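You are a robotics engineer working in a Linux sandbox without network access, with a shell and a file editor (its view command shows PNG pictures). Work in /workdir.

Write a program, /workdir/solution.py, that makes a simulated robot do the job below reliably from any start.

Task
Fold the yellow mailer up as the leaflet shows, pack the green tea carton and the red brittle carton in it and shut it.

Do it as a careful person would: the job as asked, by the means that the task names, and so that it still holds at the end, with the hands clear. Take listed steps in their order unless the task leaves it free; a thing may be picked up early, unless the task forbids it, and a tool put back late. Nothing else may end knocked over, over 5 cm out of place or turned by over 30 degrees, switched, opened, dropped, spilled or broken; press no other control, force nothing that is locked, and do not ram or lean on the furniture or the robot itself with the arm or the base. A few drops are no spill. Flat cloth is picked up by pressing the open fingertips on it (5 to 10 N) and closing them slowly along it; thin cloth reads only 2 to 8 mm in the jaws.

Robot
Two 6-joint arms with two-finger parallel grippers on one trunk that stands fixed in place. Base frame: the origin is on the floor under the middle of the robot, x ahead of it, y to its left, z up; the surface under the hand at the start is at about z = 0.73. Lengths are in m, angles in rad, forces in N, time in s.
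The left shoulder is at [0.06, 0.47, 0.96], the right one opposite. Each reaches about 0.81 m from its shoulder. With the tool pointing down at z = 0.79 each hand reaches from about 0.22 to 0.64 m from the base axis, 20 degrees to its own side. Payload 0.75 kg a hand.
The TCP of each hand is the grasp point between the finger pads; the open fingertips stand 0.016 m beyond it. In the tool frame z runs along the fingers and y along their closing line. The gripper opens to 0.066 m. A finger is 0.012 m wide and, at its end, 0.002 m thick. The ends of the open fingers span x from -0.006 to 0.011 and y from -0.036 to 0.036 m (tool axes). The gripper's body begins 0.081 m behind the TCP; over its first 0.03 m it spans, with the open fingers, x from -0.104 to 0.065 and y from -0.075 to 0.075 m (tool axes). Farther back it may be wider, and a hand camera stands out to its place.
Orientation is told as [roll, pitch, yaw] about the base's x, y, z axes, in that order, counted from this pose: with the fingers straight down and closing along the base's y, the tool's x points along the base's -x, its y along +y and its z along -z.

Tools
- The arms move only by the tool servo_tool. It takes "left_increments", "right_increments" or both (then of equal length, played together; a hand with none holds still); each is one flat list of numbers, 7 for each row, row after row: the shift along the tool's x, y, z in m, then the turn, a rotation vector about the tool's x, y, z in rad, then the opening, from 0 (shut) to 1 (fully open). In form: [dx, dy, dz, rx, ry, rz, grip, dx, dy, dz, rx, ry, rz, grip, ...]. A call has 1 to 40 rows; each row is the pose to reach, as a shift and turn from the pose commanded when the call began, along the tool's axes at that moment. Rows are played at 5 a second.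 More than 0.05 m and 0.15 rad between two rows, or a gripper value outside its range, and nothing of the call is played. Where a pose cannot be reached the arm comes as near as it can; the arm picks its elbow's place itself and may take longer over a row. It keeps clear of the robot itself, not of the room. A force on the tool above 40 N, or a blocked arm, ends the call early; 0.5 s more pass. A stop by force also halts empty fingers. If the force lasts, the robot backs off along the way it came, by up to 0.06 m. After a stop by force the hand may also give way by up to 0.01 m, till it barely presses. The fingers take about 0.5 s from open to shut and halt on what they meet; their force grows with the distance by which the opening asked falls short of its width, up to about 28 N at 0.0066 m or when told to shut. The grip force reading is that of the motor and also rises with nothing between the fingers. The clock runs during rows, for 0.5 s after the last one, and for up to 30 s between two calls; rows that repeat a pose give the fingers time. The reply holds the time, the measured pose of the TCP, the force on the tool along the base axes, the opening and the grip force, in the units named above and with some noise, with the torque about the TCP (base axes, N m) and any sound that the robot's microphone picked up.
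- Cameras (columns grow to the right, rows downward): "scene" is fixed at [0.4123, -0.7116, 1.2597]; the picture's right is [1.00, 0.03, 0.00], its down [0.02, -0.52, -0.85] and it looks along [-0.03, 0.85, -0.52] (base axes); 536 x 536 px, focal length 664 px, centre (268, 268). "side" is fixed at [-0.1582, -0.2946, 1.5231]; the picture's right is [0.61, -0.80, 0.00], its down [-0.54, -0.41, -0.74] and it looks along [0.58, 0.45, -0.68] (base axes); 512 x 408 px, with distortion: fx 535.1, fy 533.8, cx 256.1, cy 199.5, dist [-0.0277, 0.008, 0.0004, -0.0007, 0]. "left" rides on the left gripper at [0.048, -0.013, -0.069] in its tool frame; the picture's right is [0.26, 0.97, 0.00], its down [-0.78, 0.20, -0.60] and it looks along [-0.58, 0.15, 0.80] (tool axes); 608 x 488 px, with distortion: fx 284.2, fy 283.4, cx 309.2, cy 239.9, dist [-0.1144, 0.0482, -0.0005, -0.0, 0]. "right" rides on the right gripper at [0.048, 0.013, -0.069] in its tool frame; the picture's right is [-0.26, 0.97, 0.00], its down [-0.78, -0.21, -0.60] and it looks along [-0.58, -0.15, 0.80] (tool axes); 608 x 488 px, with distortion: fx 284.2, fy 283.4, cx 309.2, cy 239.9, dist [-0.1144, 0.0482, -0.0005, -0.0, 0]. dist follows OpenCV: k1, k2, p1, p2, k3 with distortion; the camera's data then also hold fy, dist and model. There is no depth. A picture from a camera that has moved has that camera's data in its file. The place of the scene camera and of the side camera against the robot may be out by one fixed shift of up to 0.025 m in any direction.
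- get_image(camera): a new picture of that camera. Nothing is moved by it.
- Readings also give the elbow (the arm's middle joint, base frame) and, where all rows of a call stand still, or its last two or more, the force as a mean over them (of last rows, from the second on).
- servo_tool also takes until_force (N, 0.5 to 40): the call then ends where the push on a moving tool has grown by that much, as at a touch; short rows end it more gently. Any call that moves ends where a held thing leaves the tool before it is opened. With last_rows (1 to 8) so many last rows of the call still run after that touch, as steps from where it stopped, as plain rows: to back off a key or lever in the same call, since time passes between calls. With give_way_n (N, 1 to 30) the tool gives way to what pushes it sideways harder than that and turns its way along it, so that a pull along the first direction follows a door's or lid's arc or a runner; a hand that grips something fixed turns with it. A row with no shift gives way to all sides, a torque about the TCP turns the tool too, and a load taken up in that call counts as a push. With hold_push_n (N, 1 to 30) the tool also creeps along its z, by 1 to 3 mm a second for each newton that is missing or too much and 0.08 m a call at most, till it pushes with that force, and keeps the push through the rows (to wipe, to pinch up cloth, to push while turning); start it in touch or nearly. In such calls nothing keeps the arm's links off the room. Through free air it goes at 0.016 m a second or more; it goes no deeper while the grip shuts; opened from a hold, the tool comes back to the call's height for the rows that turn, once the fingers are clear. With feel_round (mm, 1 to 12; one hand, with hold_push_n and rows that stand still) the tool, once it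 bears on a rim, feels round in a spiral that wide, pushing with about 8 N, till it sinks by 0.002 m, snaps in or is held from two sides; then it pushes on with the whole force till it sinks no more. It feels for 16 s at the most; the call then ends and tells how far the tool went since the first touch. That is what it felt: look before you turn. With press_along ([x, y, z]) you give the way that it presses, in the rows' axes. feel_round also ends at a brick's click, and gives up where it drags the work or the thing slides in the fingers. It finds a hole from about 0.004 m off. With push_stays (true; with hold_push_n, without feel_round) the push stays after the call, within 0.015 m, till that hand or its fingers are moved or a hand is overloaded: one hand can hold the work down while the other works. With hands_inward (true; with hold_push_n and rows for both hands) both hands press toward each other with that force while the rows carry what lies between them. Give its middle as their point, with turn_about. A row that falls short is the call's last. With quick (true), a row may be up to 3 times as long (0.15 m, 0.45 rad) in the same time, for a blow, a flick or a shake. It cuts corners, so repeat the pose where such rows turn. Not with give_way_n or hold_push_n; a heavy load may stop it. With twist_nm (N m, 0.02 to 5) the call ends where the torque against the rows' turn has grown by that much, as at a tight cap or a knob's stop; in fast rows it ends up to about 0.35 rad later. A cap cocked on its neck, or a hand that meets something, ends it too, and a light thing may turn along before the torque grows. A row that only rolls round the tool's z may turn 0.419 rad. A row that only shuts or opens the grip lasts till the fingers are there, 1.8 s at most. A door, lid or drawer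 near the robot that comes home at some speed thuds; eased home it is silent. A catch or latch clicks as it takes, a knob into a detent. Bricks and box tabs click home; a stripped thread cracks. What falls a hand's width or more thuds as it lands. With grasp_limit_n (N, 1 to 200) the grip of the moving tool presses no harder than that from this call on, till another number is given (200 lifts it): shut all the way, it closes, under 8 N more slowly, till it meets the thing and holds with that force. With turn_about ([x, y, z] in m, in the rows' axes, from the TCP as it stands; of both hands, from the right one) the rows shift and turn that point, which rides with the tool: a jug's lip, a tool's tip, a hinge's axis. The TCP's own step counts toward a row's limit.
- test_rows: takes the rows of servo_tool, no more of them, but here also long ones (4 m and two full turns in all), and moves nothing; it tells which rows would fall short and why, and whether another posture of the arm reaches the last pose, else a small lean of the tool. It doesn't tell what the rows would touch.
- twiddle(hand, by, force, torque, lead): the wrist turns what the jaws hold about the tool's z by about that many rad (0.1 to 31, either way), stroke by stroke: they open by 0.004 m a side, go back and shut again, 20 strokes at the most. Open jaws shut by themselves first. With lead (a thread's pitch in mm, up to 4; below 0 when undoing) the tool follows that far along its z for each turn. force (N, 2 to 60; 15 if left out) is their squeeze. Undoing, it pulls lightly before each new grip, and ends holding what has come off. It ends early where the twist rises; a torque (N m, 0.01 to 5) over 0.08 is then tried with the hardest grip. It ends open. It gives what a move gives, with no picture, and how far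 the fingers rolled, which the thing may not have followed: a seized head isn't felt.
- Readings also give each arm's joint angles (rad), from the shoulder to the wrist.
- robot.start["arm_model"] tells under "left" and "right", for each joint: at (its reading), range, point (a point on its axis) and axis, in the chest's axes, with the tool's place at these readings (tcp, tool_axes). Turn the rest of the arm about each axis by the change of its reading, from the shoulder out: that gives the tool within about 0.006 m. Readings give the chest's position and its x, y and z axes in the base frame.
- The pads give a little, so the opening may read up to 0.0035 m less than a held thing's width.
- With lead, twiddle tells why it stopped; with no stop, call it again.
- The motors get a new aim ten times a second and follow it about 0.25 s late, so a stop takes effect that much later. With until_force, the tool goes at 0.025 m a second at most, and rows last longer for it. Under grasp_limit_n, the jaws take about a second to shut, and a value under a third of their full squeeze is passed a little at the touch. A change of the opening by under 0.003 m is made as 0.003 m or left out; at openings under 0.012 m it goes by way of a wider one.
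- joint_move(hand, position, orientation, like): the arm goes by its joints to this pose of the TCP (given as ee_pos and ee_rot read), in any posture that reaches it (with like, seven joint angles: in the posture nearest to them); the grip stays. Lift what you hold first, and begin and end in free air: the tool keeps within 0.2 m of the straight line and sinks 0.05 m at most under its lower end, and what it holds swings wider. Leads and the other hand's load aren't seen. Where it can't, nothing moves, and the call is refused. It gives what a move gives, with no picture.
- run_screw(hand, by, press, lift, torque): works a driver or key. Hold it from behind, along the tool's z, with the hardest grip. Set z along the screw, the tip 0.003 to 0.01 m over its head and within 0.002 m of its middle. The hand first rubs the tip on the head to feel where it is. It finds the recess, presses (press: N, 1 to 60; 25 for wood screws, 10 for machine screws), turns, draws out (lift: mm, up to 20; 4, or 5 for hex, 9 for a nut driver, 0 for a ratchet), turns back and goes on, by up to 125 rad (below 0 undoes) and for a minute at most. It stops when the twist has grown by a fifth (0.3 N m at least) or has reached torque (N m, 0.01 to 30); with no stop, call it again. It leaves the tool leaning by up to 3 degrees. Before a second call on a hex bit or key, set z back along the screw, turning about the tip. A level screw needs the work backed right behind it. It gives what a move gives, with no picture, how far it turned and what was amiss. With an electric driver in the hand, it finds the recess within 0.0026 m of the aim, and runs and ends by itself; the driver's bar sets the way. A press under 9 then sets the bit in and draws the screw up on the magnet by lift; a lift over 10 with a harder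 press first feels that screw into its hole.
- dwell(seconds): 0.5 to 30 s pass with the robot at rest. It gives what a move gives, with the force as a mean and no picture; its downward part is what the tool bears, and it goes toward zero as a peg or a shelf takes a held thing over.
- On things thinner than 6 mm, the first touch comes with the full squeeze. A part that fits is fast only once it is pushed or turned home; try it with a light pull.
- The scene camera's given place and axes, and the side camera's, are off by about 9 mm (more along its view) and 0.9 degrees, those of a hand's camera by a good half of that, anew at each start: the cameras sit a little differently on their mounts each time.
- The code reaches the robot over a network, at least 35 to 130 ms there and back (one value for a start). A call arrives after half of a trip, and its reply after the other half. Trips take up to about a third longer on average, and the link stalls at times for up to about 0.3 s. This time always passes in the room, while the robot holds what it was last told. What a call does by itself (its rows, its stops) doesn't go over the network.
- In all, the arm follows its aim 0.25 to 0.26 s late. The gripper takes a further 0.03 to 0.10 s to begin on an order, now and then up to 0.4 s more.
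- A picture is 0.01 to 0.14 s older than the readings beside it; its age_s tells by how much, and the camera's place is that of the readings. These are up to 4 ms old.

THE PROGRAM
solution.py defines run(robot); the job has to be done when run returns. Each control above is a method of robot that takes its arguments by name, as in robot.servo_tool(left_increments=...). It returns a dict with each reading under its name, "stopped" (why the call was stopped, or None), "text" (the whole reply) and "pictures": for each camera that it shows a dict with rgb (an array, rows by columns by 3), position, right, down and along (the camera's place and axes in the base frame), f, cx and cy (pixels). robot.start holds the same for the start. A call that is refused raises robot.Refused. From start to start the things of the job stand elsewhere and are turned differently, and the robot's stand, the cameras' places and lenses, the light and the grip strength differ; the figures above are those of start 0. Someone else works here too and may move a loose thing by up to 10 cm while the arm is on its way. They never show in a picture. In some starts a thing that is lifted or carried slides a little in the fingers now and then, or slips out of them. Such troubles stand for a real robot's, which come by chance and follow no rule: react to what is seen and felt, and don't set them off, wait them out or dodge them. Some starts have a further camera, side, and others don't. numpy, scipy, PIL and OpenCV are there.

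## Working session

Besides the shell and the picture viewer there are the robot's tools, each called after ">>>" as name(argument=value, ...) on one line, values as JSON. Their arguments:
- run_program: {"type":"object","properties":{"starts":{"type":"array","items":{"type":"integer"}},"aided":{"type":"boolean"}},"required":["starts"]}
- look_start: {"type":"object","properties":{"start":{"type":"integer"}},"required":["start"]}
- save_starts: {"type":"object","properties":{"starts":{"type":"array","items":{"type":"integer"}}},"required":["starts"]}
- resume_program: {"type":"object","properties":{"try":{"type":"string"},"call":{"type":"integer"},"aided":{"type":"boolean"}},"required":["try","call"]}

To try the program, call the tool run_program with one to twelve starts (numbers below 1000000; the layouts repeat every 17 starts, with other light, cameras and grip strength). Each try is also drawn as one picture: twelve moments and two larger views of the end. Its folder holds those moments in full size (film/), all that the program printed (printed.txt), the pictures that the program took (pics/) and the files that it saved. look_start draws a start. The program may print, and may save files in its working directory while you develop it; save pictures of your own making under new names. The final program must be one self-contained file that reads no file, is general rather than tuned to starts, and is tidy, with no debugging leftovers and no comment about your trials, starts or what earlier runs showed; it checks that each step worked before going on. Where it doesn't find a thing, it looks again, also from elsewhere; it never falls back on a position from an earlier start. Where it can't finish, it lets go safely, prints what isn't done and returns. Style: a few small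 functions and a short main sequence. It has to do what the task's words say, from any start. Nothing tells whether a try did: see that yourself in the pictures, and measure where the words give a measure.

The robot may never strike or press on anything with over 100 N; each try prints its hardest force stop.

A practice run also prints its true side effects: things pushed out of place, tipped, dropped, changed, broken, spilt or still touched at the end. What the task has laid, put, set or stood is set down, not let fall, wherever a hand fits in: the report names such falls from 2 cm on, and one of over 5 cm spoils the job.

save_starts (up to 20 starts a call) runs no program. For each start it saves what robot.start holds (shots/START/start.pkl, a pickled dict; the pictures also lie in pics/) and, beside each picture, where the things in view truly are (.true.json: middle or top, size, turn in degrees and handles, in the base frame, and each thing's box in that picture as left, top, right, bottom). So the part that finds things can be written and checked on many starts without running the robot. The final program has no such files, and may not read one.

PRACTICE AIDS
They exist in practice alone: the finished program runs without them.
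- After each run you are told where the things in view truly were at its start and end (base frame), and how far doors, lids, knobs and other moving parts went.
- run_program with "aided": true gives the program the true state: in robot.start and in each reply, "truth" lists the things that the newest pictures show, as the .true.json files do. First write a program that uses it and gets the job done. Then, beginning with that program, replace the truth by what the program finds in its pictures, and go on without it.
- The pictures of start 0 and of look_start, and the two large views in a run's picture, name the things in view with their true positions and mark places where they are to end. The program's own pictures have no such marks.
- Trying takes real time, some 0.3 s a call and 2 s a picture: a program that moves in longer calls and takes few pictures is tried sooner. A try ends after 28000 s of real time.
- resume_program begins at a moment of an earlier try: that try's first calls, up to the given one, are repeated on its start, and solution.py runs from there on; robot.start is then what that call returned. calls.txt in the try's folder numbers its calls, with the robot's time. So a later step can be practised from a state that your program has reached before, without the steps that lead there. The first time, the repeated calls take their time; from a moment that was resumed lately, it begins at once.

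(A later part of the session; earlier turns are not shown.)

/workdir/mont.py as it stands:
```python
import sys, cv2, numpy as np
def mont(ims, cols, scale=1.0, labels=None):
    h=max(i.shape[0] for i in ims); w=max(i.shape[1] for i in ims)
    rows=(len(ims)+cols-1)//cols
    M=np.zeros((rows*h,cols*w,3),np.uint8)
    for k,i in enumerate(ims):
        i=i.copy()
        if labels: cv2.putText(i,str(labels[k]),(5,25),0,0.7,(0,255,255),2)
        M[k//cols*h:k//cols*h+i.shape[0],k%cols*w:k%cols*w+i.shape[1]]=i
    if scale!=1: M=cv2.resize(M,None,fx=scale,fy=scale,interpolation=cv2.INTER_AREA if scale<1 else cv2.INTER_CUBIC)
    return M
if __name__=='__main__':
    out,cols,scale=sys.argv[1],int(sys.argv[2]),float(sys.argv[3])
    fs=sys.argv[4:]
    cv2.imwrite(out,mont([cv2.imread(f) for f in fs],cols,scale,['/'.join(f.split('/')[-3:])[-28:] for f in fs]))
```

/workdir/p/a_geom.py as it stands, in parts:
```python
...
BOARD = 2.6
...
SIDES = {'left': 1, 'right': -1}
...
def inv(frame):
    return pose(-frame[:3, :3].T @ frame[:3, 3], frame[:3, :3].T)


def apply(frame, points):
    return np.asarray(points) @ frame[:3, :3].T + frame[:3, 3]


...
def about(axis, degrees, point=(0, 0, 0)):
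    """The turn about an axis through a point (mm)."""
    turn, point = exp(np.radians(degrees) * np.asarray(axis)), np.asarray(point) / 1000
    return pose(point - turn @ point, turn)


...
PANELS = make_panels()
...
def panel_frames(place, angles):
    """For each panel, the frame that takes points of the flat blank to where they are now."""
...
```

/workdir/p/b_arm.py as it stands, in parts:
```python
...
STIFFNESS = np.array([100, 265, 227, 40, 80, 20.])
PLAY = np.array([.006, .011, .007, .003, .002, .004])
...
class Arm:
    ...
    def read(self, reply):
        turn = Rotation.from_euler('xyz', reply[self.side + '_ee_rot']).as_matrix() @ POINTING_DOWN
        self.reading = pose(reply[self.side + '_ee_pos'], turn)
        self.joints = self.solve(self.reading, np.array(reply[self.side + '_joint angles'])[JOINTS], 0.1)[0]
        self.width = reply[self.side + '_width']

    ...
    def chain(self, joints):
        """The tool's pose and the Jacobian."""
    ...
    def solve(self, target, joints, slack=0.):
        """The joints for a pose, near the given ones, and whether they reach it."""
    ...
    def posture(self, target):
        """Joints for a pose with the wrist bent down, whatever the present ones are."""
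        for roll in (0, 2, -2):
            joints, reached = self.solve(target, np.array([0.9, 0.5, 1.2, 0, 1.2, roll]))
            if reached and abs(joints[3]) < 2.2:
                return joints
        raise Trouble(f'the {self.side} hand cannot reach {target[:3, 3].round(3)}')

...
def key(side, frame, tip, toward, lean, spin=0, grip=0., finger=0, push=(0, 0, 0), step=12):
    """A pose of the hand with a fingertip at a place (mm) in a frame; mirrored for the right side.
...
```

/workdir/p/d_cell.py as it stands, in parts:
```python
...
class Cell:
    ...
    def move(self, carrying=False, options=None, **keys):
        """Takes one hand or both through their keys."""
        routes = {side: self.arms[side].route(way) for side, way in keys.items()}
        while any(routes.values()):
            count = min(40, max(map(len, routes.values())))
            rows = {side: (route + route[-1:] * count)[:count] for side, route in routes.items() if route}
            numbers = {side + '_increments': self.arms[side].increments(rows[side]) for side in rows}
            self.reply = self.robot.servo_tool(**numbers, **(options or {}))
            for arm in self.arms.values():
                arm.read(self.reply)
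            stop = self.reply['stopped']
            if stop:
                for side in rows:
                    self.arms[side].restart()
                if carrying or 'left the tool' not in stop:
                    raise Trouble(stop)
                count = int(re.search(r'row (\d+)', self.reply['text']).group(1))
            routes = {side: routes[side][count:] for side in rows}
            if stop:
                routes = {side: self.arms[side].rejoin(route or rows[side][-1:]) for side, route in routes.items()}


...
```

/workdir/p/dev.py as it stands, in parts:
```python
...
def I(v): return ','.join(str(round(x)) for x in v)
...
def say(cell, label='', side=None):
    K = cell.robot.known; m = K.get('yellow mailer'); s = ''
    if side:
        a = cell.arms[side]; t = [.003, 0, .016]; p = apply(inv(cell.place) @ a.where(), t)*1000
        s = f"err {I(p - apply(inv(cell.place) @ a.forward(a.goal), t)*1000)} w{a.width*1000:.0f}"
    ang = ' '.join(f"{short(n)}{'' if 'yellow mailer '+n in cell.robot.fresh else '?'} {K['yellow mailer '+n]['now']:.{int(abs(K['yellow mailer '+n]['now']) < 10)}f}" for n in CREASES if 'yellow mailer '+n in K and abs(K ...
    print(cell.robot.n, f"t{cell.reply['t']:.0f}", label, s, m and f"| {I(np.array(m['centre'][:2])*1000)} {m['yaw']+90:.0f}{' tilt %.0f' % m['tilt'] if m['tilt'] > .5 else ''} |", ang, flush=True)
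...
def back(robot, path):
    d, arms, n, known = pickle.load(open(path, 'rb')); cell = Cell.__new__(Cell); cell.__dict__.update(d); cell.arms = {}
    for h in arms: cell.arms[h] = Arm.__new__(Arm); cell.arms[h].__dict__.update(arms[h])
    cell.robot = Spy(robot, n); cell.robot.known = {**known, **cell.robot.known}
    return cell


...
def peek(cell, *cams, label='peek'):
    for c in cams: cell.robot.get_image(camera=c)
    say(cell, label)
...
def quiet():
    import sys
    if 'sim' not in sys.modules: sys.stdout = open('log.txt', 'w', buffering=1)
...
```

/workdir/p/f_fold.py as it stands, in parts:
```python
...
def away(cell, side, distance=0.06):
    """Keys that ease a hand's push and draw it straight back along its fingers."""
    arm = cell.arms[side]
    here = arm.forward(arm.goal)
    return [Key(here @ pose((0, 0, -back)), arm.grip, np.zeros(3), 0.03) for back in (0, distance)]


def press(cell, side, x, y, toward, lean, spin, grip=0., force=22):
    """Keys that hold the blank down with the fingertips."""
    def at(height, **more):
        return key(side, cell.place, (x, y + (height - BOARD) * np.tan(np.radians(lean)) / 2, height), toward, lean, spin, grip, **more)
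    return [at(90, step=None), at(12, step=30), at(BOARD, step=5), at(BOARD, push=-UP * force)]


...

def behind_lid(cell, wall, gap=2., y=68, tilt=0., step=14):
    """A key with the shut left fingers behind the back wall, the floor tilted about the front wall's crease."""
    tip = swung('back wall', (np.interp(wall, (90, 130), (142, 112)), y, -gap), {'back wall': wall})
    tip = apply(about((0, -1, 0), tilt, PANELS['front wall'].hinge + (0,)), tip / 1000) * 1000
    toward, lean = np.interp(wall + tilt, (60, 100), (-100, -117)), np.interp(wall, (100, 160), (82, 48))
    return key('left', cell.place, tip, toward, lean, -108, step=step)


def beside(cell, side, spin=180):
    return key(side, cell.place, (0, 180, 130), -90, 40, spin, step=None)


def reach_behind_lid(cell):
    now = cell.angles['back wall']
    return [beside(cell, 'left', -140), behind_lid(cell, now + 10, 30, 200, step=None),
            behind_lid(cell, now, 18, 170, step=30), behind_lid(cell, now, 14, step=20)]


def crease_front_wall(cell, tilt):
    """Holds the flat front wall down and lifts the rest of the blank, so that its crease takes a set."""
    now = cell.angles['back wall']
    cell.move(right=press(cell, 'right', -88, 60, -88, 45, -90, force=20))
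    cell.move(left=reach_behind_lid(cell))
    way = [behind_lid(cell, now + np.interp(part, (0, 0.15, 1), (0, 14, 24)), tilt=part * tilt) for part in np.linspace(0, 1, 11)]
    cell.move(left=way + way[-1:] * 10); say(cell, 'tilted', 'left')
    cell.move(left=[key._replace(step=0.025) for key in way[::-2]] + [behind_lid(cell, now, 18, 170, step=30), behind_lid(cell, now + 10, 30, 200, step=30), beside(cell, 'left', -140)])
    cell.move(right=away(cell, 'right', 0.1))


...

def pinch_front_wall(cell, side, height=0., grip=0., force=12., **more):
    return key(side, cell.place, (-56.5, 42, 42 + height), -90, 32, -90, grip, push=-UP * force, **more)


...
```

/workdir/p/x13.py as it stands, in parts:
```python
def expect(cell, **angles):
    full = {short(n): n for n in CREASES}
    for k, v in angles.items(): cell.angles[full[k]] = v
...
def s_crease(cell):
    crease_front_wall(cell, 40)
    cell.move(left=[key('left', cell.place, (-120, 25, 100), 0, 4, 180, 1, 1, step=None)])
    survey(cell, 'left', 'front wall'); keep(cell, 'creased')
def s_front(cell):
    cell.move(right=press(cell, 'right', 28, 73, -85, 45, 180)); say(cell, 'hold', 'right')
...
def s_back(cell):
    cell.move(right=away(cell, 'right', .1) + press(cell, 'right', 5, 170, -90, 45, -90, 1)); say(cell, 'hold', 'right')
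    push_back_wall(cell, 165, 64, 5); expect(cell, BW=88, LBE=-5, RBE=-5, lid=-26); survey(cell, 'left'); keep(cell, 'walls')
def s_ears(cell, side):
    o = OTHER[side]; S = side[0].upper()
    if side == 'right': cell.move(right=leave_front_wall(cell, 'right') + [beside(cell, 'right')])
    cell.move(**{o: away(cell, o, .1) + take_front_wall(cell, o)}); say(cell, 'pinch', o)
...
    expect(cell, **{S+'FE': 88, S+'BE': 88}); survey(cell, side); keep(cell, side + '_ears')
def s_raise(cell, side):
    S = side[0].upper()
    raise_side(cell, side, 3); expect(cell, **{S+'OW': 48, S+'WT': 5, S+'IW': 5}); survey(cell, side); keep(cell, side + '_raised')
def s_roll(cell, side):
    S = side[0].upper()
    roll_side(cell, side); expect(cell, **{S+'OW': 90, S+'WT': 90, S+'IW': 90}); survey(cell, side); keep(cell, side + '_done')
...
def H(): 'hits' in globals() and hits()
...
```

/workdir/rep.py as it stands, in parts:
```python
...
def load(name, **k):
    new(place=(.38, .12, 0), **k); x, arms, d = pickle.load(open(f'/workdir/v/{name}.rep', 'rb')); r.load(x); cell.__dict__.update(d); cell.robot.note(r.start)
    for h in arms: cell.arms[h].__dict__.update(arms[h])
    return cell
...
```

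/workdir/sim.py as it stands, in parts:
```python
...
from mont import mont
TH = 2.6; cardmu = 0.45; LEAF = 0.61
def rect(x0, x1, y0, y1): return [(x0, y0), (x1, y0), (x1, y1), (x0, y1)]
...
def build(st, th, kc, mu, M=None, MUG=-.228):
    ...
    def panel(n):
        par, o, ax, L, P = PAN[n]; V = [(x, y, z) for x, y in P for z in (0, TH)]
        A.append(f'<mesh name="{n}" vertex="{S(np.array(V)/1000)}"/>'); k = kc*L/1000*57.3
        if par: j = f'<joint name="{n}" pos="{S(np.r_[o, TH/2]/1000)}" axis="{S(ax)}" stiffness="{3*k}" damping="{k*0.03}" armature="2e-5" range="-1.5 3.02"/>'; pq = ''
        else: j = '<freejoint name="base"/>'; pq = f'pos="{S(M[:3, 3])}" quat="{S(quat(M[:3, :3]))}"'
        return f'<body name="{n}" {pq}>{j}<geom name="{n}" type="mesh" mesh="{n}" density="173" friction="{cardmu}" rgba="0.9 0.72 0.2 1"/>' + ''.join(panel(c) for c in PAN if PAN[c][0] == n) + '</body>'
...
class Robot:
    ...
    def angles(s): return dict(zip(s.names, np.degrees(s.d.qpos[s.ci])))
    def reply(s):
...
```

View /workdir/v/a.png

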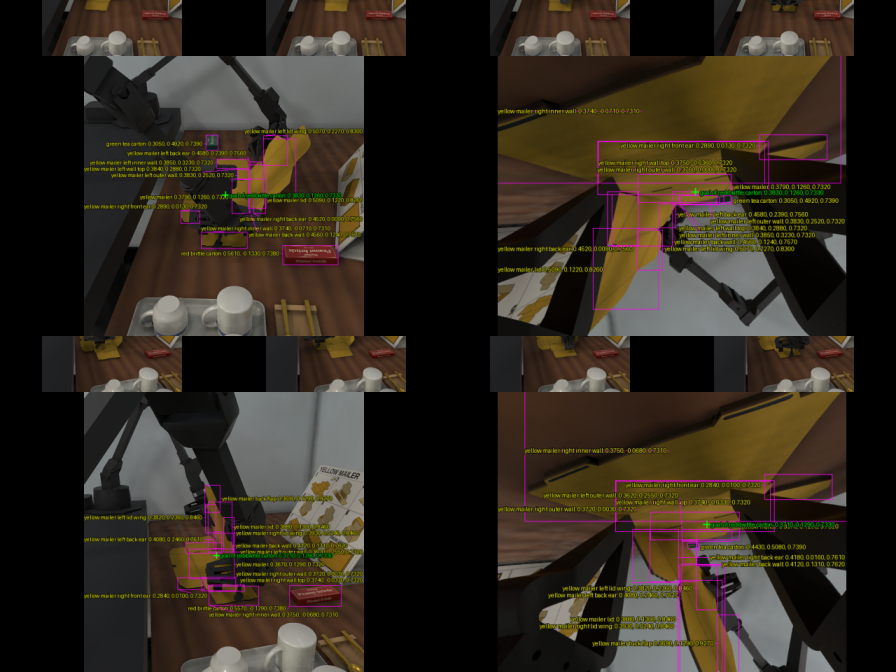

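```bash
cd /workdir && cat >> p/dev.py <<'E'
def ghost(cell, side, k):
    "worst force that joint friction can feign at a pose, and joints"
    arm = cell.arms[side]
    try: q = arm.posture(k.pose)
    except Trouble: return 'X'
    A = np.linalg.inv(arm.chain(q)[1].T)[:3] * STIFFNESS * PLAY
    return f"{max(np.linalg.norm(A @ s) for s in product((1, -1), repeat=6)):.0f}N[{I(q*57.3)}]"
E
python3 rep.py p/x13.py "
load('front'); cell.place = on_table(.38,.12,0)
for spin, tw in ((0,-120),(0,-105),(180,-100)):
      def at(wall, lid, y=66): return key('left', cell.place @ panel_frames(np.eye(4), {'back wall': wall, 'lid': lid})['lid'], (160, y, 1.3), tw, 90, spin)
      print(spin, tw, *[ghost(cell,'left',at(*a)) for a in ((50,0,170),(50,0),(110,-33),(158,-58))])
print(*[ghost(cell,'left',behind_lid(cell, w)) for w in (50, 75, 110, 150)])
"; python3 - <<'E'
import json
d=json.load(open('/workdir/runs/033_start9/pics/'+sorted(__import__('os').listdir('/workdir/runs/033_start9/pics'))[-2])); print(list(d)[:20])
E
ls runs/033_start9
```

```text
0 -120 20N[-1,55,75,59,91,90] 21N[11,57,71,66,84,96] 15N[14,35,109,76,63,56] 15N[18,32,129,103,55,9]
0 -105 18N[-3,56,83,-107,-90,-100] 19N[9,57,82,-98,-82,-97] 15N[11,41,111,90,73,42] 15N[14,43,125,103,72,2]
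180 -100 18N[-4,56,85,77,90,-102] 18N[9,57,84,87,83,-100] 15N[11,43,111,94,77,-141] 15N[13,45,124,-77,-77,0]
19N[9,60,81,84,85,-123] 18N[10,56,85,80,88,-124] 17N[12,54,88,70,88,-126] 16N[18,44,100,60,66,-122]
['position', 'right', 'down', 'along', 'f', 'cx', 'cy', 'fy', 'dist', 'model', 'age_s']
cal.state
calls.txt
creased.state
film
film.png
front.state
lid.state
log.txt
pics
printed.txt
solution.py
survey046.pkl
survey052.pkl
survey058.pkl
survey064.pkl
survey073.pkl
survey080.pkl
survey090.pkl
survey098.pkl
```

```bash
cd /workdir && cat > p/x14.py <<'E'
def F(cell, side): print('    F', cell.reply[side + '_contact_force'], cell.reply[side + '_moment'], 'grip', cell.reply[side + '_finger_force'])
def run(robot):
    quiet()
    cell = back(robot, '/workdir/runs/033_start9/front.state')
    cell.move(right=away(cell, 'right', .1) + press(cell, 'right', 5, 170, -90, 45, -90, 1))
    def at(wall, lid, grip=0., y=66, step=10):
        frame = cell.place @ panel_frames(np.eye(4), {'back wall': wall, 'lid': lid})['lid']
        return key('left', frame, (160 + (y - 66) * 0.4, y, BOARD / 2), -120, 90, 0, grip, step=step)
    now = np.array([cell.angles['back wall'], cell.angles['lid']])
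    cell.move(left=[beside(cell, 'left', 20), at(*now, 1, 170, None), at(*now, 1, step=20)]); look(cell, 'around', ('scene', 'left')); say(cell, '', 'left'); F(cell, 'left')
    cell.move(left=[at(*now, grip) for grip in (0.6, 0.3, 0, 0, 0)]); say(cell, 'shut', 'left'); F(cell, 'left')
    for a in np.linspace(now, (160, -60), 7)[1:]:
        cell.move(left=[at(*a)]); peek(cell, 'scene', 'left'); say(cell, I(a), 'left'); F(cell, 'left')
def look(cell, label='look', cams=()): peek(cell, *cams, label=label)
E
./mkp p/x14.py
```

```text
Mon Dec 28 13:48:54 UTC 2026
```

>>> resume_program(try="033_start9", call=98, aided=true)

```text
start 9: the program crashed; ended at 188 s after 21 calls; force stops 1, the hardest at 41 N; side effects: gift box lid is still touched; gift box right inner is still touched; gift box left dust is still touched; picture: runs/034_start9/film.png
truly, at the start (base frame, m): yellow mailer middle [0.336, 0.109, 0.731], turned -79.0 degrees; green tea carton middle [0.443, 0.508, 0.739], turned 117.0 degrees; yellow mailer inside top [0.34, 0.11, 0.733], turned -79.0 degrees; red brittle carton middle [0.402, -0.184, 0.738], turned 43.0 degrees; yellow mailer right front ear middle [0.272, -0.02, 0.731], turned to -0.0 degrees (shut 90.0, open 0.0); yellow mailer right outer wall middle [0.361, -0.014, 0.731], turned to -0.0 degrees (shut 90.0, open 0.0); yellow mailer front wall middle [0.249, 0.093, 0.731], turned to 0.0 degrees (shut 90.0, open 0.0); yellow mailer right wall top middle [0.367, -0.049, 0.731], turned to 0.0 degrees (shut 90.0, open 0.0); yellow mailer right inner wall middle [0.374, -0.084, 0.731], turned to 0.0 degrees (shut 90.0, open 0.0); yellow mailer right back ear middle [0.444, 0.013, 0.731], turned to 0.0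 degrees (shut 90.0, open 0.0); yellow mailer back wall middle [0.424, 0.127, 0.731], turned to -0.0 degrees (shut 90.0, open 0.0); yellow mailer left front ear middle [0.228, 0.206, 0.731], turned to -0.0 degrees (shut 90.0, open 0.0); yellow mailer left inner wall middle [0.299, 0.303, 0.731], turned to 0.0 degrees (shut 90.0, open 0.0); yellow mailer left outer wall middle [0.312, 0.233, 0.731], turned to -0.0 degrees (shut 90.0, open 0.0); yellow mailer left wall top middle [0.305, 0.268, 0.731], turned to 0.0 degrees (shut 90.0, open 0.0); yellow mailer right lid wing middle [0.53, 0.039, 0.731], turned to 0.0 degrees (shut 90.0, open 0.0)
truly, at the end (base frame, m): yellow mailer middle [0.368, 0.129, 0.732], turned -88.0 degrees; green tea carton middle [0.443, 0.508, 0.739], turned 117.0 degrees; yellow mailer inside top [0.372, 0.129, 0.733], turned -88.0 degrees; red brittle carton middle [0.557, -0.129, 0.738], turned 0.0 degrees; yellow mailer right wall top middle [0.374, -0.033, 0.732], turned to -0.4 degrees (shut 90.0, open 0.0); yellow mailer right inner wall middle [0.376, -0.068, 0.731], turned to 0.4 degrees (shut 90.0, open 0.0); yellow mailer left lid wing middle [0.382, 0.236, 0.845], turned to 4.7 degrees (shut 90.0, open 0.0); yellow mailer right outer wall middle [0.373, 0.003, 0.732], turned to -0.0 degrees (shut 90.0, open 0.0); yellow mailer right back ear middle [0.418, 0.016, 0.761], turned to -1.1 degrees (shut 90.0, open 0.0); yellow mailer lid middle [0.388, 0.13, 0.846], turned to -7.2 degrees (shut 90.0, open 0.0); yellow mailer left back ear middle [0.408, 0.246, 0.761], turned to 0.0 degrees (shut 90.0, open 0.0); yellow mailer back wall middle [0.412, 0.131, 0.762], turned to 110.9 degrees (shut 90.0, open 0.0); yellow mailer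 left outer wall middle [0.362, 0.255, 0.732], turned to 0.4 degrees (shut 90.0, open 0.0); yellow mailer right front ear middle [0.285, 0.01, 0.732], turned to 1.3 degrees (shut 90.0, open 0.0); yellow mailer right lid wing middle [0.392, 0.024, 0.846], turned to 0.0 degrees (shut 90.0, open 0.0); yellow mailer tuck flap middle [0.368, 0.129, 0.927], turned to 0.0 degrees (shut 90.0, open 0.0)
truly, parts that move: yellow mailer right front ear turns from 90 (shut) to 0 (open) degrees: -0 at the start, -0 to 1.4 on the way, 1.3 at the end; yellow mailer right outer wall turns from 90 (shut) to 0 (open) degrees: -0 at the start, -2.7 to 1.9 on the way, -0 at the end; yellow mailer front wall turns from 90 (shut) to 0 (open) degrees: 0 at the start, 0 to 8.8 on the way, 0.3 at the end; yellow mailer right wall top turns from 90 (shut) to 0 (open) degrees: 0 at the start, -0.4 to 1.2 on the way, -0.4 at the end; yellow mailer right inner wall turns from 90 (shut) to 0 (open) degrees: 0 at the start, 0 to 1.9 on the way, 0.4 at the end; yellow mailer right back ear turns from 90 (shut) to 0 (open) degrees: 0 at the start, -1.1 to 0.5 on the way, -1.1 at the end; yellow mailer back wall turns from 90 (shut) to 0 (open) degrees: -0 at the start, -0 to 110.9 on the way, 110.9 at the end; yellow mailer left front ear turns from 90 (shut) to 0 (open) degrees: -0 at the start, -0 to -0 on the way, 0 at the end
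Traceback (most recent call last):
  File "solution.py", line 1128, in run
    cell.move(left=[at(*a)]); peek(cell, 'scene', 'left'); say(cell, I(a), 'left'); F(cell, 'left')
    ~~~~~~~~~^^^^^^^^^^^^^^^
  File "solution.py", line 585, in move
    raise Trouble(stop)
<run_path>.Trouble: stopped in row 3 (left hand): the force on the tool passed its limit at 41 N (the readings are from after the stop); the commanded pose is now the measured one
```

```bash
cd /workdir; cut -c1-200 runs/034_start9/log.txt; python3 - <<'E'
import cv2,glob
from mont import mont
fs=sorted(glob.glob('runs/034_start9/pics/*scene.png'))[-6:]; fl=sorted(glob.glob('runs/034_start9/pics/*left.png'))[-6:]
cv2.imwrite('v/a.png', mont([cv2.resize(cv2.imread(f)[60:380,120:400],(252,288)) for f in fs]+[cv2.resize(cv2.imread(f),(252,200)) for f in fl],6,1))
E
```

```text
102 t178 around  | 379,126 -1 | BW 52 LLW 17
102 t178  err -1,-3,-1 w66 | 379,126 -1 | 
    F [2.1, -0.2, 2.9] [0.09, 0.12, -0.1] grip 0.0
103 t180 shut err -1,-3,-3 w2 | 379,126 -1 | LLW 7.1
    F [1.6, -0.4, 2.8] [0.01, 0.07, -0.14] grip 24.2
106 t181 peek  | 379,126 -1 | BW 67 lid -5.3 ROW -2.0
106 t181 70,-9 err 1,-3,-2 w2 | 379,126 -1 | 
    F [10.9, -1.8, -5.6] [0.04, -0.07, -0.14] grip 23.6
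109 t182 peek  | 375,127 0 | BW 78 lid -7.5
109 t182 88,-19 err 4,-1,0 w2 | 375,127 0 | 
    F [10.2, -2.6, -5.5] [-0.03, -0.06, 0.07] grip 24.0
112 t184 peek  | 369,129 2 | BW 86 LLW 3.7
112 t184 106,-29 err 7,2,3 w2 | 369,129 2 | 
    F [10.9, -2.1, -4.6] [-0.14, -0.11, 0.14] grip 23.8
115 t185 peek  | 368,129 2 | BW 97
115 t185 124,-40 err 11,3,8 w2 | 368,129 2 | 
    F [9.6, -1.2, -2.6] [-0.11, -0.2, 0.14] grip 24.3
118 t186 peek  | 368,129 2 | BW 106 ROW 0.0
118 t186 142,-50 err 15,1,19 w2 | 368,129 2 | 
    F [5.0, 2.5, 10.5] [0.28, -0.18, 0.15] grip 24.0
TEXT 119 ['stops so far: 1, the hardest at 41 N', 'stopped in row 3 (left hand): the force on the tool passed its limit at 41 N (the readings are from after the stop); the commanded pose is now the me
```

View /workdir/v/a.png

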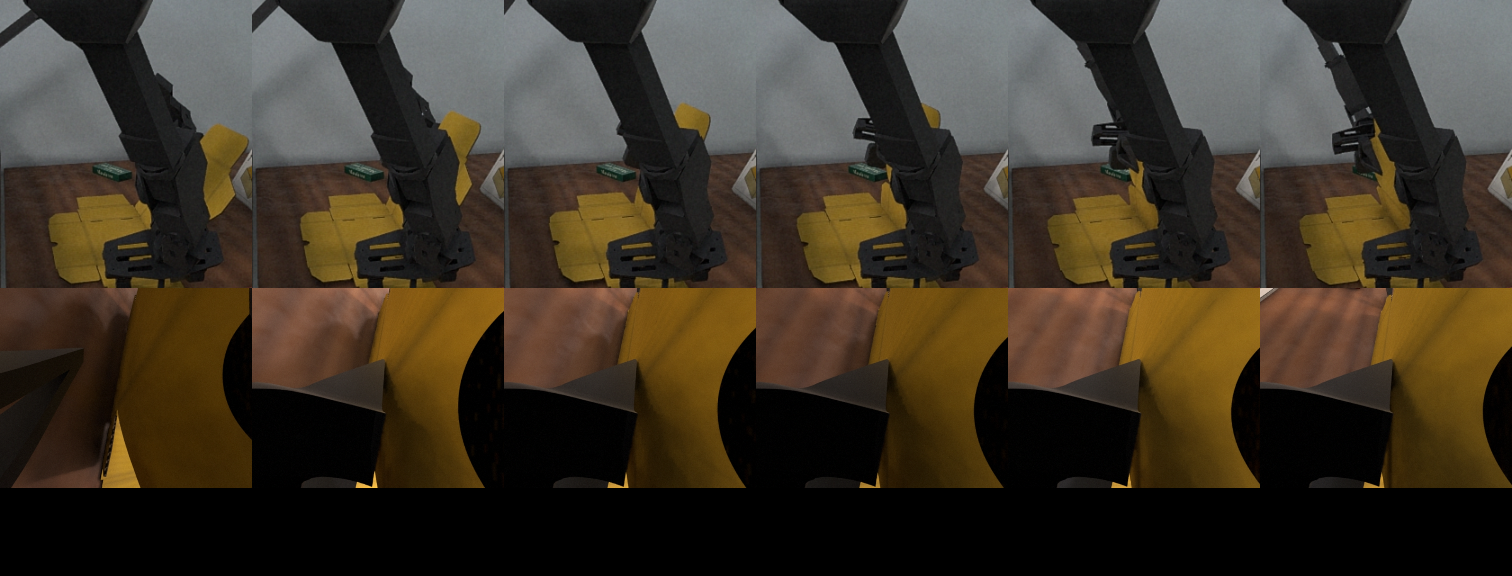

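```bash
cd /workdir && python3 - <<'E'
s=open('p/f_fold.py').read()
a=s.index("def crease_front_wall"); b=s.index("def pinch_front_wall")
s=s[:a]+'''def crease_front_wall(cell, tilt, twist):
    """Holds the flat front wall down and lifts the rest by the left wing, so that the wall's crease takes a set.

    The wing, which was bent to get under the lid, is bent back meanwhile.
    """
    def at(tilt, wing, grip=0., y=100, step=14):
        frames = panel_frames(about((0, -1, 0), tilt, (*PANELS['front wall'].hinge, 0)), {**cell.angles, 'left lid wing': wing})
        return key('left', cell.place @ frames['left lid wing'], (178, y, BOARD / 2), -97, 90, 180, grip, step=step)
    now = cell.angles['left lid wing']
    cell.move(right=press(cell, 'right', -84, 60, -88, 45, -90, force=20))
    way = [beside(cell, 'left'), at(0, now, 1, 165, None), at(0, now, 1, step=20)] + [at(0, now, grip) for grip in (0.6, 0.3, 0, 0, 0)]
    way += [at(part * tilt, now * (1 - part)) for part in np.linspace(0, 1, 8)[1:]] + [at(tilt, -twist / 2)] + [at(tilt, -twist)] * 8
    cell.move(left=way); say(cell, 'tilted', 'left')
    way = [at(part * tilt, 0, step=22) for part in np.linspace(1, 0, 5)] + [at(0, 0, grip) for grip in (0.4, 0.8, 0.8)]
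    cell.move(left=way + [at(0, 0, 0.8, 165, 25), beside(cell, 'left')])
    cell.move(right=away(cell, 'right', 0.1))


def push_back_wall(cell, angle, wait):
    now = cell.angles['back wall']
    way = reach_behind_lid(cell) + [behind_lid(cell, wall) for wall in np.linspace(now, angle, 12)] + [behind_lid(cell, angle)] * 5 * wait
    cell.move(left=way); say(cell, 'over', 'left')
    way = [behind_lid(cell, wall, step=22) for wall in np.linspace(angle, angle / 2, 6)]
    cell.move(left=way + [behind_lid(cell, angle / 2, 12, 180, step=30), beside(cell, 'left')])


'''+s[b:]
s=s.replace("""def behind_lid(cell, wall, gap=2., y=68, tilt=0., step=14):
    \"\"\"A key with the shut left fingers behind the back wall, the floor tilted about the front wall's crease.\"\"\"""","""def behind_lid(cell, wall, gap=2., y=68, step=14):
    \"\"\"A key with the shut left fingers behind the back wall.\"\"\"""").replace("""    tip = apply(about((0, -1, 0), tilt, PANELS['front wall'].hinge + (0,)), tip / 1000) * 1000
""","").replace("np.interp(wall + tilt, (60, 100)","np.interp(wall, (60, 100)")
open('p/f_fold.py','w').write(s)
s=open('p/b_arm.py').read()
s=s.replace("if reached and abs(joints[3]) < 2.2:","if reached and abs(joints[3]) < 2.2 and joints[4] > -0.3:")
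s=s.replace("""        for roll in (0, 2, -2):
            joints, reached = self.solve(target, np.array([0.9, 0.5, 1.2, 0, 1.2, roll]))""","""        for swing, roll in product((0, SIDES[self.side] * 1.2), (0, 2, -2)):
            joints, reached = self.solve(target, np.array([0.9, 0.5, 1.2, swing, 1.2, roll]))""")
open('p/b_arm.py','w').write(s)
s=open('p/d_cell.py').read()
s=s.replace("""            stop = self.reply['stopped']
""","""            stop = self.reply['stopped']
            if 'out of reach' in self.reply['text']: print('OUT OF REACH')
""")
open('p/d_cell.py','w').write(s)
s=open('p/x13.py').read()
s=s.replace("crease_front_wall(cell, 40)","crease_front_wall(cell, 45, 25); expect(cell, LLW=0, FW=18)").replace("push_back_wall(cell, 165, 64, 5); expect(cell, BW=88, LBE=-5, RBE=-5, lid=-26)","push_back_wall(cell, 158, 5); expect(cell, BW=86, LBE=-5, RBE=-5)")
s=s.replace("    cell.move(right=press(cell, 'right', 28, 73, -85, 45, 180)); say(cell, 'hold', 'right')\n    push_front","    cell.move(right=press(cell, 'right', 5, 170, -90, 45, -90, 1)); say(cell, 'hold', 'right')\n    push_front").replace("    cell.move(right=away(cell, 'right', .1) + press(cell, 'right', 5, 170, -90, 45, -90, 1)); say(cell, 'hold', 'right')\n","")
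s=s[:s.index('def run(')]
open('p/x13.py','w').write(s)
open('p/x14.py','w').write(s+'''def go(cell):
    expect(cell, FW=0, LFE=0, RFE=0); cell.move(right=away(cell, 'right', .1))
    s_crease(cell); H(); s_front(cell); H(); s_back(cell); H()
    for side in SIDES: s_ears(cell, side); s_raise(cell, side); H(); s_roll(cell, side); H()
def run(robot):
    quiet(); go(back(robot, '/workdir/runs/033_start9/front.state'))
''')
s=open('sim.py').read()
s=s.replace('range="-1.5 3.02"/>','range="{-.1 if n == \'lid\' else -1.5} 3.02"/>'.replace("\\'","'").replace("'lid'",'LID')).replace("TH = 2.6;","LID = 'lid'; TH = 2.6;")
open('sim.py','w').write(s)
E
time python3 rep.py p/x14.py "setup(place=(.38,.12,0), BW=55, LLW=17); r.film(2); go(cell); save('both'); sheet.update(k=12, views=[(-150,35),(-90,5)], n=200)" | grep -v "SEE\|open\|out err\|pinch\|hold\|lifted\|upright\|back err\|front err"
```

```text
4 t22 tilted err 0,0,-1 w2 | 366,122 -1 tilt 43 | FW 43 BW 57 lid -5.8 LLW -21 RLW 14
   HITS FW/r.f 13 LLW/l.f 42 r.rail/ROW ~6mm r.rail/RWT ~10mm
14 t51 over err -1,-5,7 w66 | 383,120 -0 | FW 147 LFE -6.3 RFE -7.0
   HITS RIW/r.f 9 FW/l.f 11
21 t70 over err 6,-4,11 w-2 | 384,121 -0 | FW 87 BW 147 lid 2.9 LFE -1.1 LBE -6.0 RFE -1.2 RBE -5.6
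   HITS RIW/r.f 17 l.cam/table ~7mm l.rail/leaflet ~9mm LLW/l.f 2 lid/l.f 6 BW/l.f 15
29 t93 ear over err 0,2,0 w-2 | 381,120 -0 | LBE 154
   HITS RIW/r.f 9 r.cam/mugs ~5mm FW/r.f 26 l.rail/table ~9mm LBE/l.f 2 l.rail/LLW ~5mm l.rail/LIW ~10mm l.cam/LFE ~6mm l.rail/LWT ~10mm
32 t108 ear over err 7,5,0 w-2 | 384,119 -2 | FW 87 BW 83 LFE 145 LLW 20
   HITS FW/r.f 29 LFE/l.f 2 l.rail/LLW 3
40 t117 down err 0,0,0 w66 | 386,114 -3 | LOW 6.4 LWT 5.1 LIW 4.8
41 t125 up err 2,0,1 w66 | 389,112 -4 | LFE 88 LOW 81 LWT 36 LIW 26
   HITS FW/r.f 32 LIW/l.f 1 r.cam/RFE ~11mm
48 t136 down err 3,-1,3 w19 | 390,112 -4 | LBE 89 LOW 88 LWT 86 LIW 82
   click left
49 t137 squeeze err 4,0,4 w8 | 391,112 -4 | LWT 92 LIW 89
   HITS FW/r.f 28 LIW/l.f 27 LOW/l.f 29 l.block/lid ~12mm
59 t163 ear over err 1,-2,-2 w-2 | 393,114 -3 | RBE 151
   HITS FW/r.f 15 FW/l.f 26 r.rail/tray ~10mm r.rail/table ~10mm RBE/r.f 2 r.rail/RLW ~3mm r.rail/RIW ~9mm r.cam/RFE ~3mm r.rail/RWT ~9mm r.rail/ROW ~11mm r.cam/FW ~11mm r.rail/mugs ~11mm
62 t178 ear over err 9,-5,-1 w-2 | 395,115 -2 | FW 88 BW 82 lid -1.6 RFE 146 RLW 20
   HITS FW/l.f 15 r.rail/mugs ~11mm RFE/r.f 3 r.rail/RLW 3
70 t188 down err 0,0,0 w66 | 396,116 -1 | ROW 7.4 RWT 4.8 RIW 4.3
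71 t195 up err 3,-1,2 w66 | 399,115 -0 | RFE 89 ROW 89 RWT 29 RIW 19
   HITS FW/l.f 26 LWT/l.f 3 RIW/r.f 2
78 t205 down err 5,2,5 w19 | 400,114 0 | ROW 88 RWT 85 RIW 83
   click right
79 t207 squeeze err 5,1,6 w8 | 400,114 0 | RWT 91 RIW 90
   HITS FW/l.f 28 r.rail/mugs ~11mm RIW/r.f 29 ROW/r.f 29
real	0m48.357s
user	0m57.689s
sys	0m0.693s
```

```bash
cd /workdir && ls && ls p && wc -l p/*.py && cat mkp && cat p/x14.py
```

```text
__pycache__
an1.py
an2.py
an3.py
an4.py
an5.py
an6.py
an7.py
an8.py
clear.py
fits.pkl
flat.py
geo.py
last
lib.py
mk
mkp
mont.py
p
pics
rep.py
runs
shots
sim.py
solution.py
src
start0
t1.py
t2.py
t3.py
t4.py
t5.py
t6.py
t7.py
v
a_geom.py
b_arm.py
c_see.py
d_cell.py
dev.py
f_fold.py
g_pack.py
x1.py
x10.py
x11.py
x12.py
x13.py
x14.py
x2.py
x3.py
x4.py
x5.py
x6.py
x7.py
x8.py
x9.py
  125 p/a_geom.py
  140 p/b_arm.py
  283 p/c_see.py
  140 p/d_cell.py
   87 p/dev.py
  238 p/f_fold.py
  103 p/g_pack.py
   24 p/x1.py
   22 p/x10.py
   21 p/x11.py
   35 p/x12.py
   45 p/x13.py
   51 p/x14.py
   17 p/x2.py
   22 p/x3.py
   31 p/x4.py
   20 p/x5.py
   36 p/x6.py
   32 p/x7.py
    7 p/x8.py
    9 p/x9.py
 1488 total
#!/bin/bash
cd /workdir; cat p/[a-w]_*.py p/dev.py "$@" > solution.py; python3 -m py_compile solution.py; date
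def expect(cell, **angles):
    full = {short(n): n for n in CREASES}
    for k, v in angles.items(): cell.angles[full[k]] = v
def s_drag(cell, x=.38):
    cell.move(right=away(cell, 'right', .12))
    drag(cell, on_table(x, 0.12, 0))
def s_crease(cell):
    crease_front_wall(cell, 45, 25); expect(cell, LLW=0, FW=18)
    cell.move(left=[key('left', cell.place, (-120, 25, 100), 0, 4, 180, 1, 1, step=None)])
    survey(cell, 'left', 'front wall'); keep(cell, 'creased')
def s_front(cell):
    cell.move(right=press(cell, 'right', 5, 170, -90, 45, -90, 1)); say(cell, 'hold', 'right')
    push_front_wall(cell, 156, 5); expect(cell, FW=88, LFE=-5, RFE=-5); survey(cell, 'left'); keep(cell, 'front')
def s_back(cell):
    push_back_wall(cell, 158, 5); expect(cell, BW=86, LBE=-5, RBE=-5); survey(cell, 'left'); keep(cell, 'walls')
def s_ears(cell, side):
    o = OTHER[side]; S = side[0].upper()
    if side == 'right': cell.move(right=leave_front_wall(cell, 'right') + [beside(cell, 'right')])
    cell.move(**{o: away(cell, o, .1) + take_front_wall(cell, o)}); say(cell, 'pinch', o)
    for end in ('back', 'front'): push_ear(cell, side, end, 156, 4); say(cell, end, side); 'hits' in globals() and hits()
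    expect(cell, **{S+'FE': 88, S+'BE': 88}); survey(cell, side); keep(cell, side + '_ears')
def s_raise(cell, side):
    S = side[0].upper()
    raise_side(cell, side, 3); expect(cell, **{S+'OW': 48, S+'WT': 5, S+'IW': 5}); survey(cell, side); keep(cell, side + '_raised')
def s_roll(cell, side):
    S = side[0].upper()
    roll_side(cell, side); expect(cell, **{S+'OW': 90, S+'WT': 90, S+'IW': 90}); survey(cell, side); keep(cell, side + '_done')
def s_open(cell):
    far = max(apply(cell.place, np.pad(np.array(panel.outline) / 1000, ((0, 0), (0, 1))))[:, 0].max() for panel in PANELS.values())
    for c in CARTONS: park(cell, c)
    bring(cell, on_table(np.clip(far - 0.29, 0.31, 0.33), 0.12, 0))
    cell.move(right=press(cell, 'right', 180, 115, -60, 38, 90)); say(cell, 'hold', 'right')
    for force in (8, 11, 14):
        pry(cell, 'left lid wing', (187, 138), -90, force)
        if cell.angles['left lid wing'] > 8: break
    cell.move(right=away(cell, 'right') + press(cell, 'right', -22, 75, -80, 45, -90)); say(cell, 'hold', 'right')
    for _ in range(3):
        swing_lid(cell, 100, 4); survey(cell, 'left', 'back wall', 'left lid wing')
        if cell.angles['back wall'] > 25: break
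    cell.move(right=away(cell, 'right', .12)); bring(cell, on_table(.385, 0.12, 0)); keep(cell, 'lid')
def s_pack(cell):
    cell.move(right=[key('right', cell.place, (0, 260, 170), -90, 30, 180, step=None)])
    slide_box(cell, 'left', on_table(.385, .04, 0)); cell.move(left=leave_front_wall(cell, 'left') + [beside(cell, 'left')]); survey(cell, 'left'); keep(cell, 'box')
    pack(cell, CARTONS[1], .0026); cell.move(left=[beside(cell, 'left')]); survey(cell, 'right'); pack(cell, CARTONS[0], .0216); cell.move(right=[beside(cell, 'right', -90)]); survey(cell, 'left'); keep(cell, 'packed')
def H(): 'hits' in globals() and hits()
def go(cell):
    expect(cell, FW=0, LFE=0, RFE=0); cell.move(right=away(cell, 'right', .1))
    s_crease(cell); H(); s_front(cell); H(); s_back(cell); H()
    for side in SIDES: s_ears(cell, side); s_raise(cell, side); H(); s_roll(cell, side); H()
def run(robot):
    quiet(); go(back(robot, '/workdir/runs/033_start9/front.state'))
```

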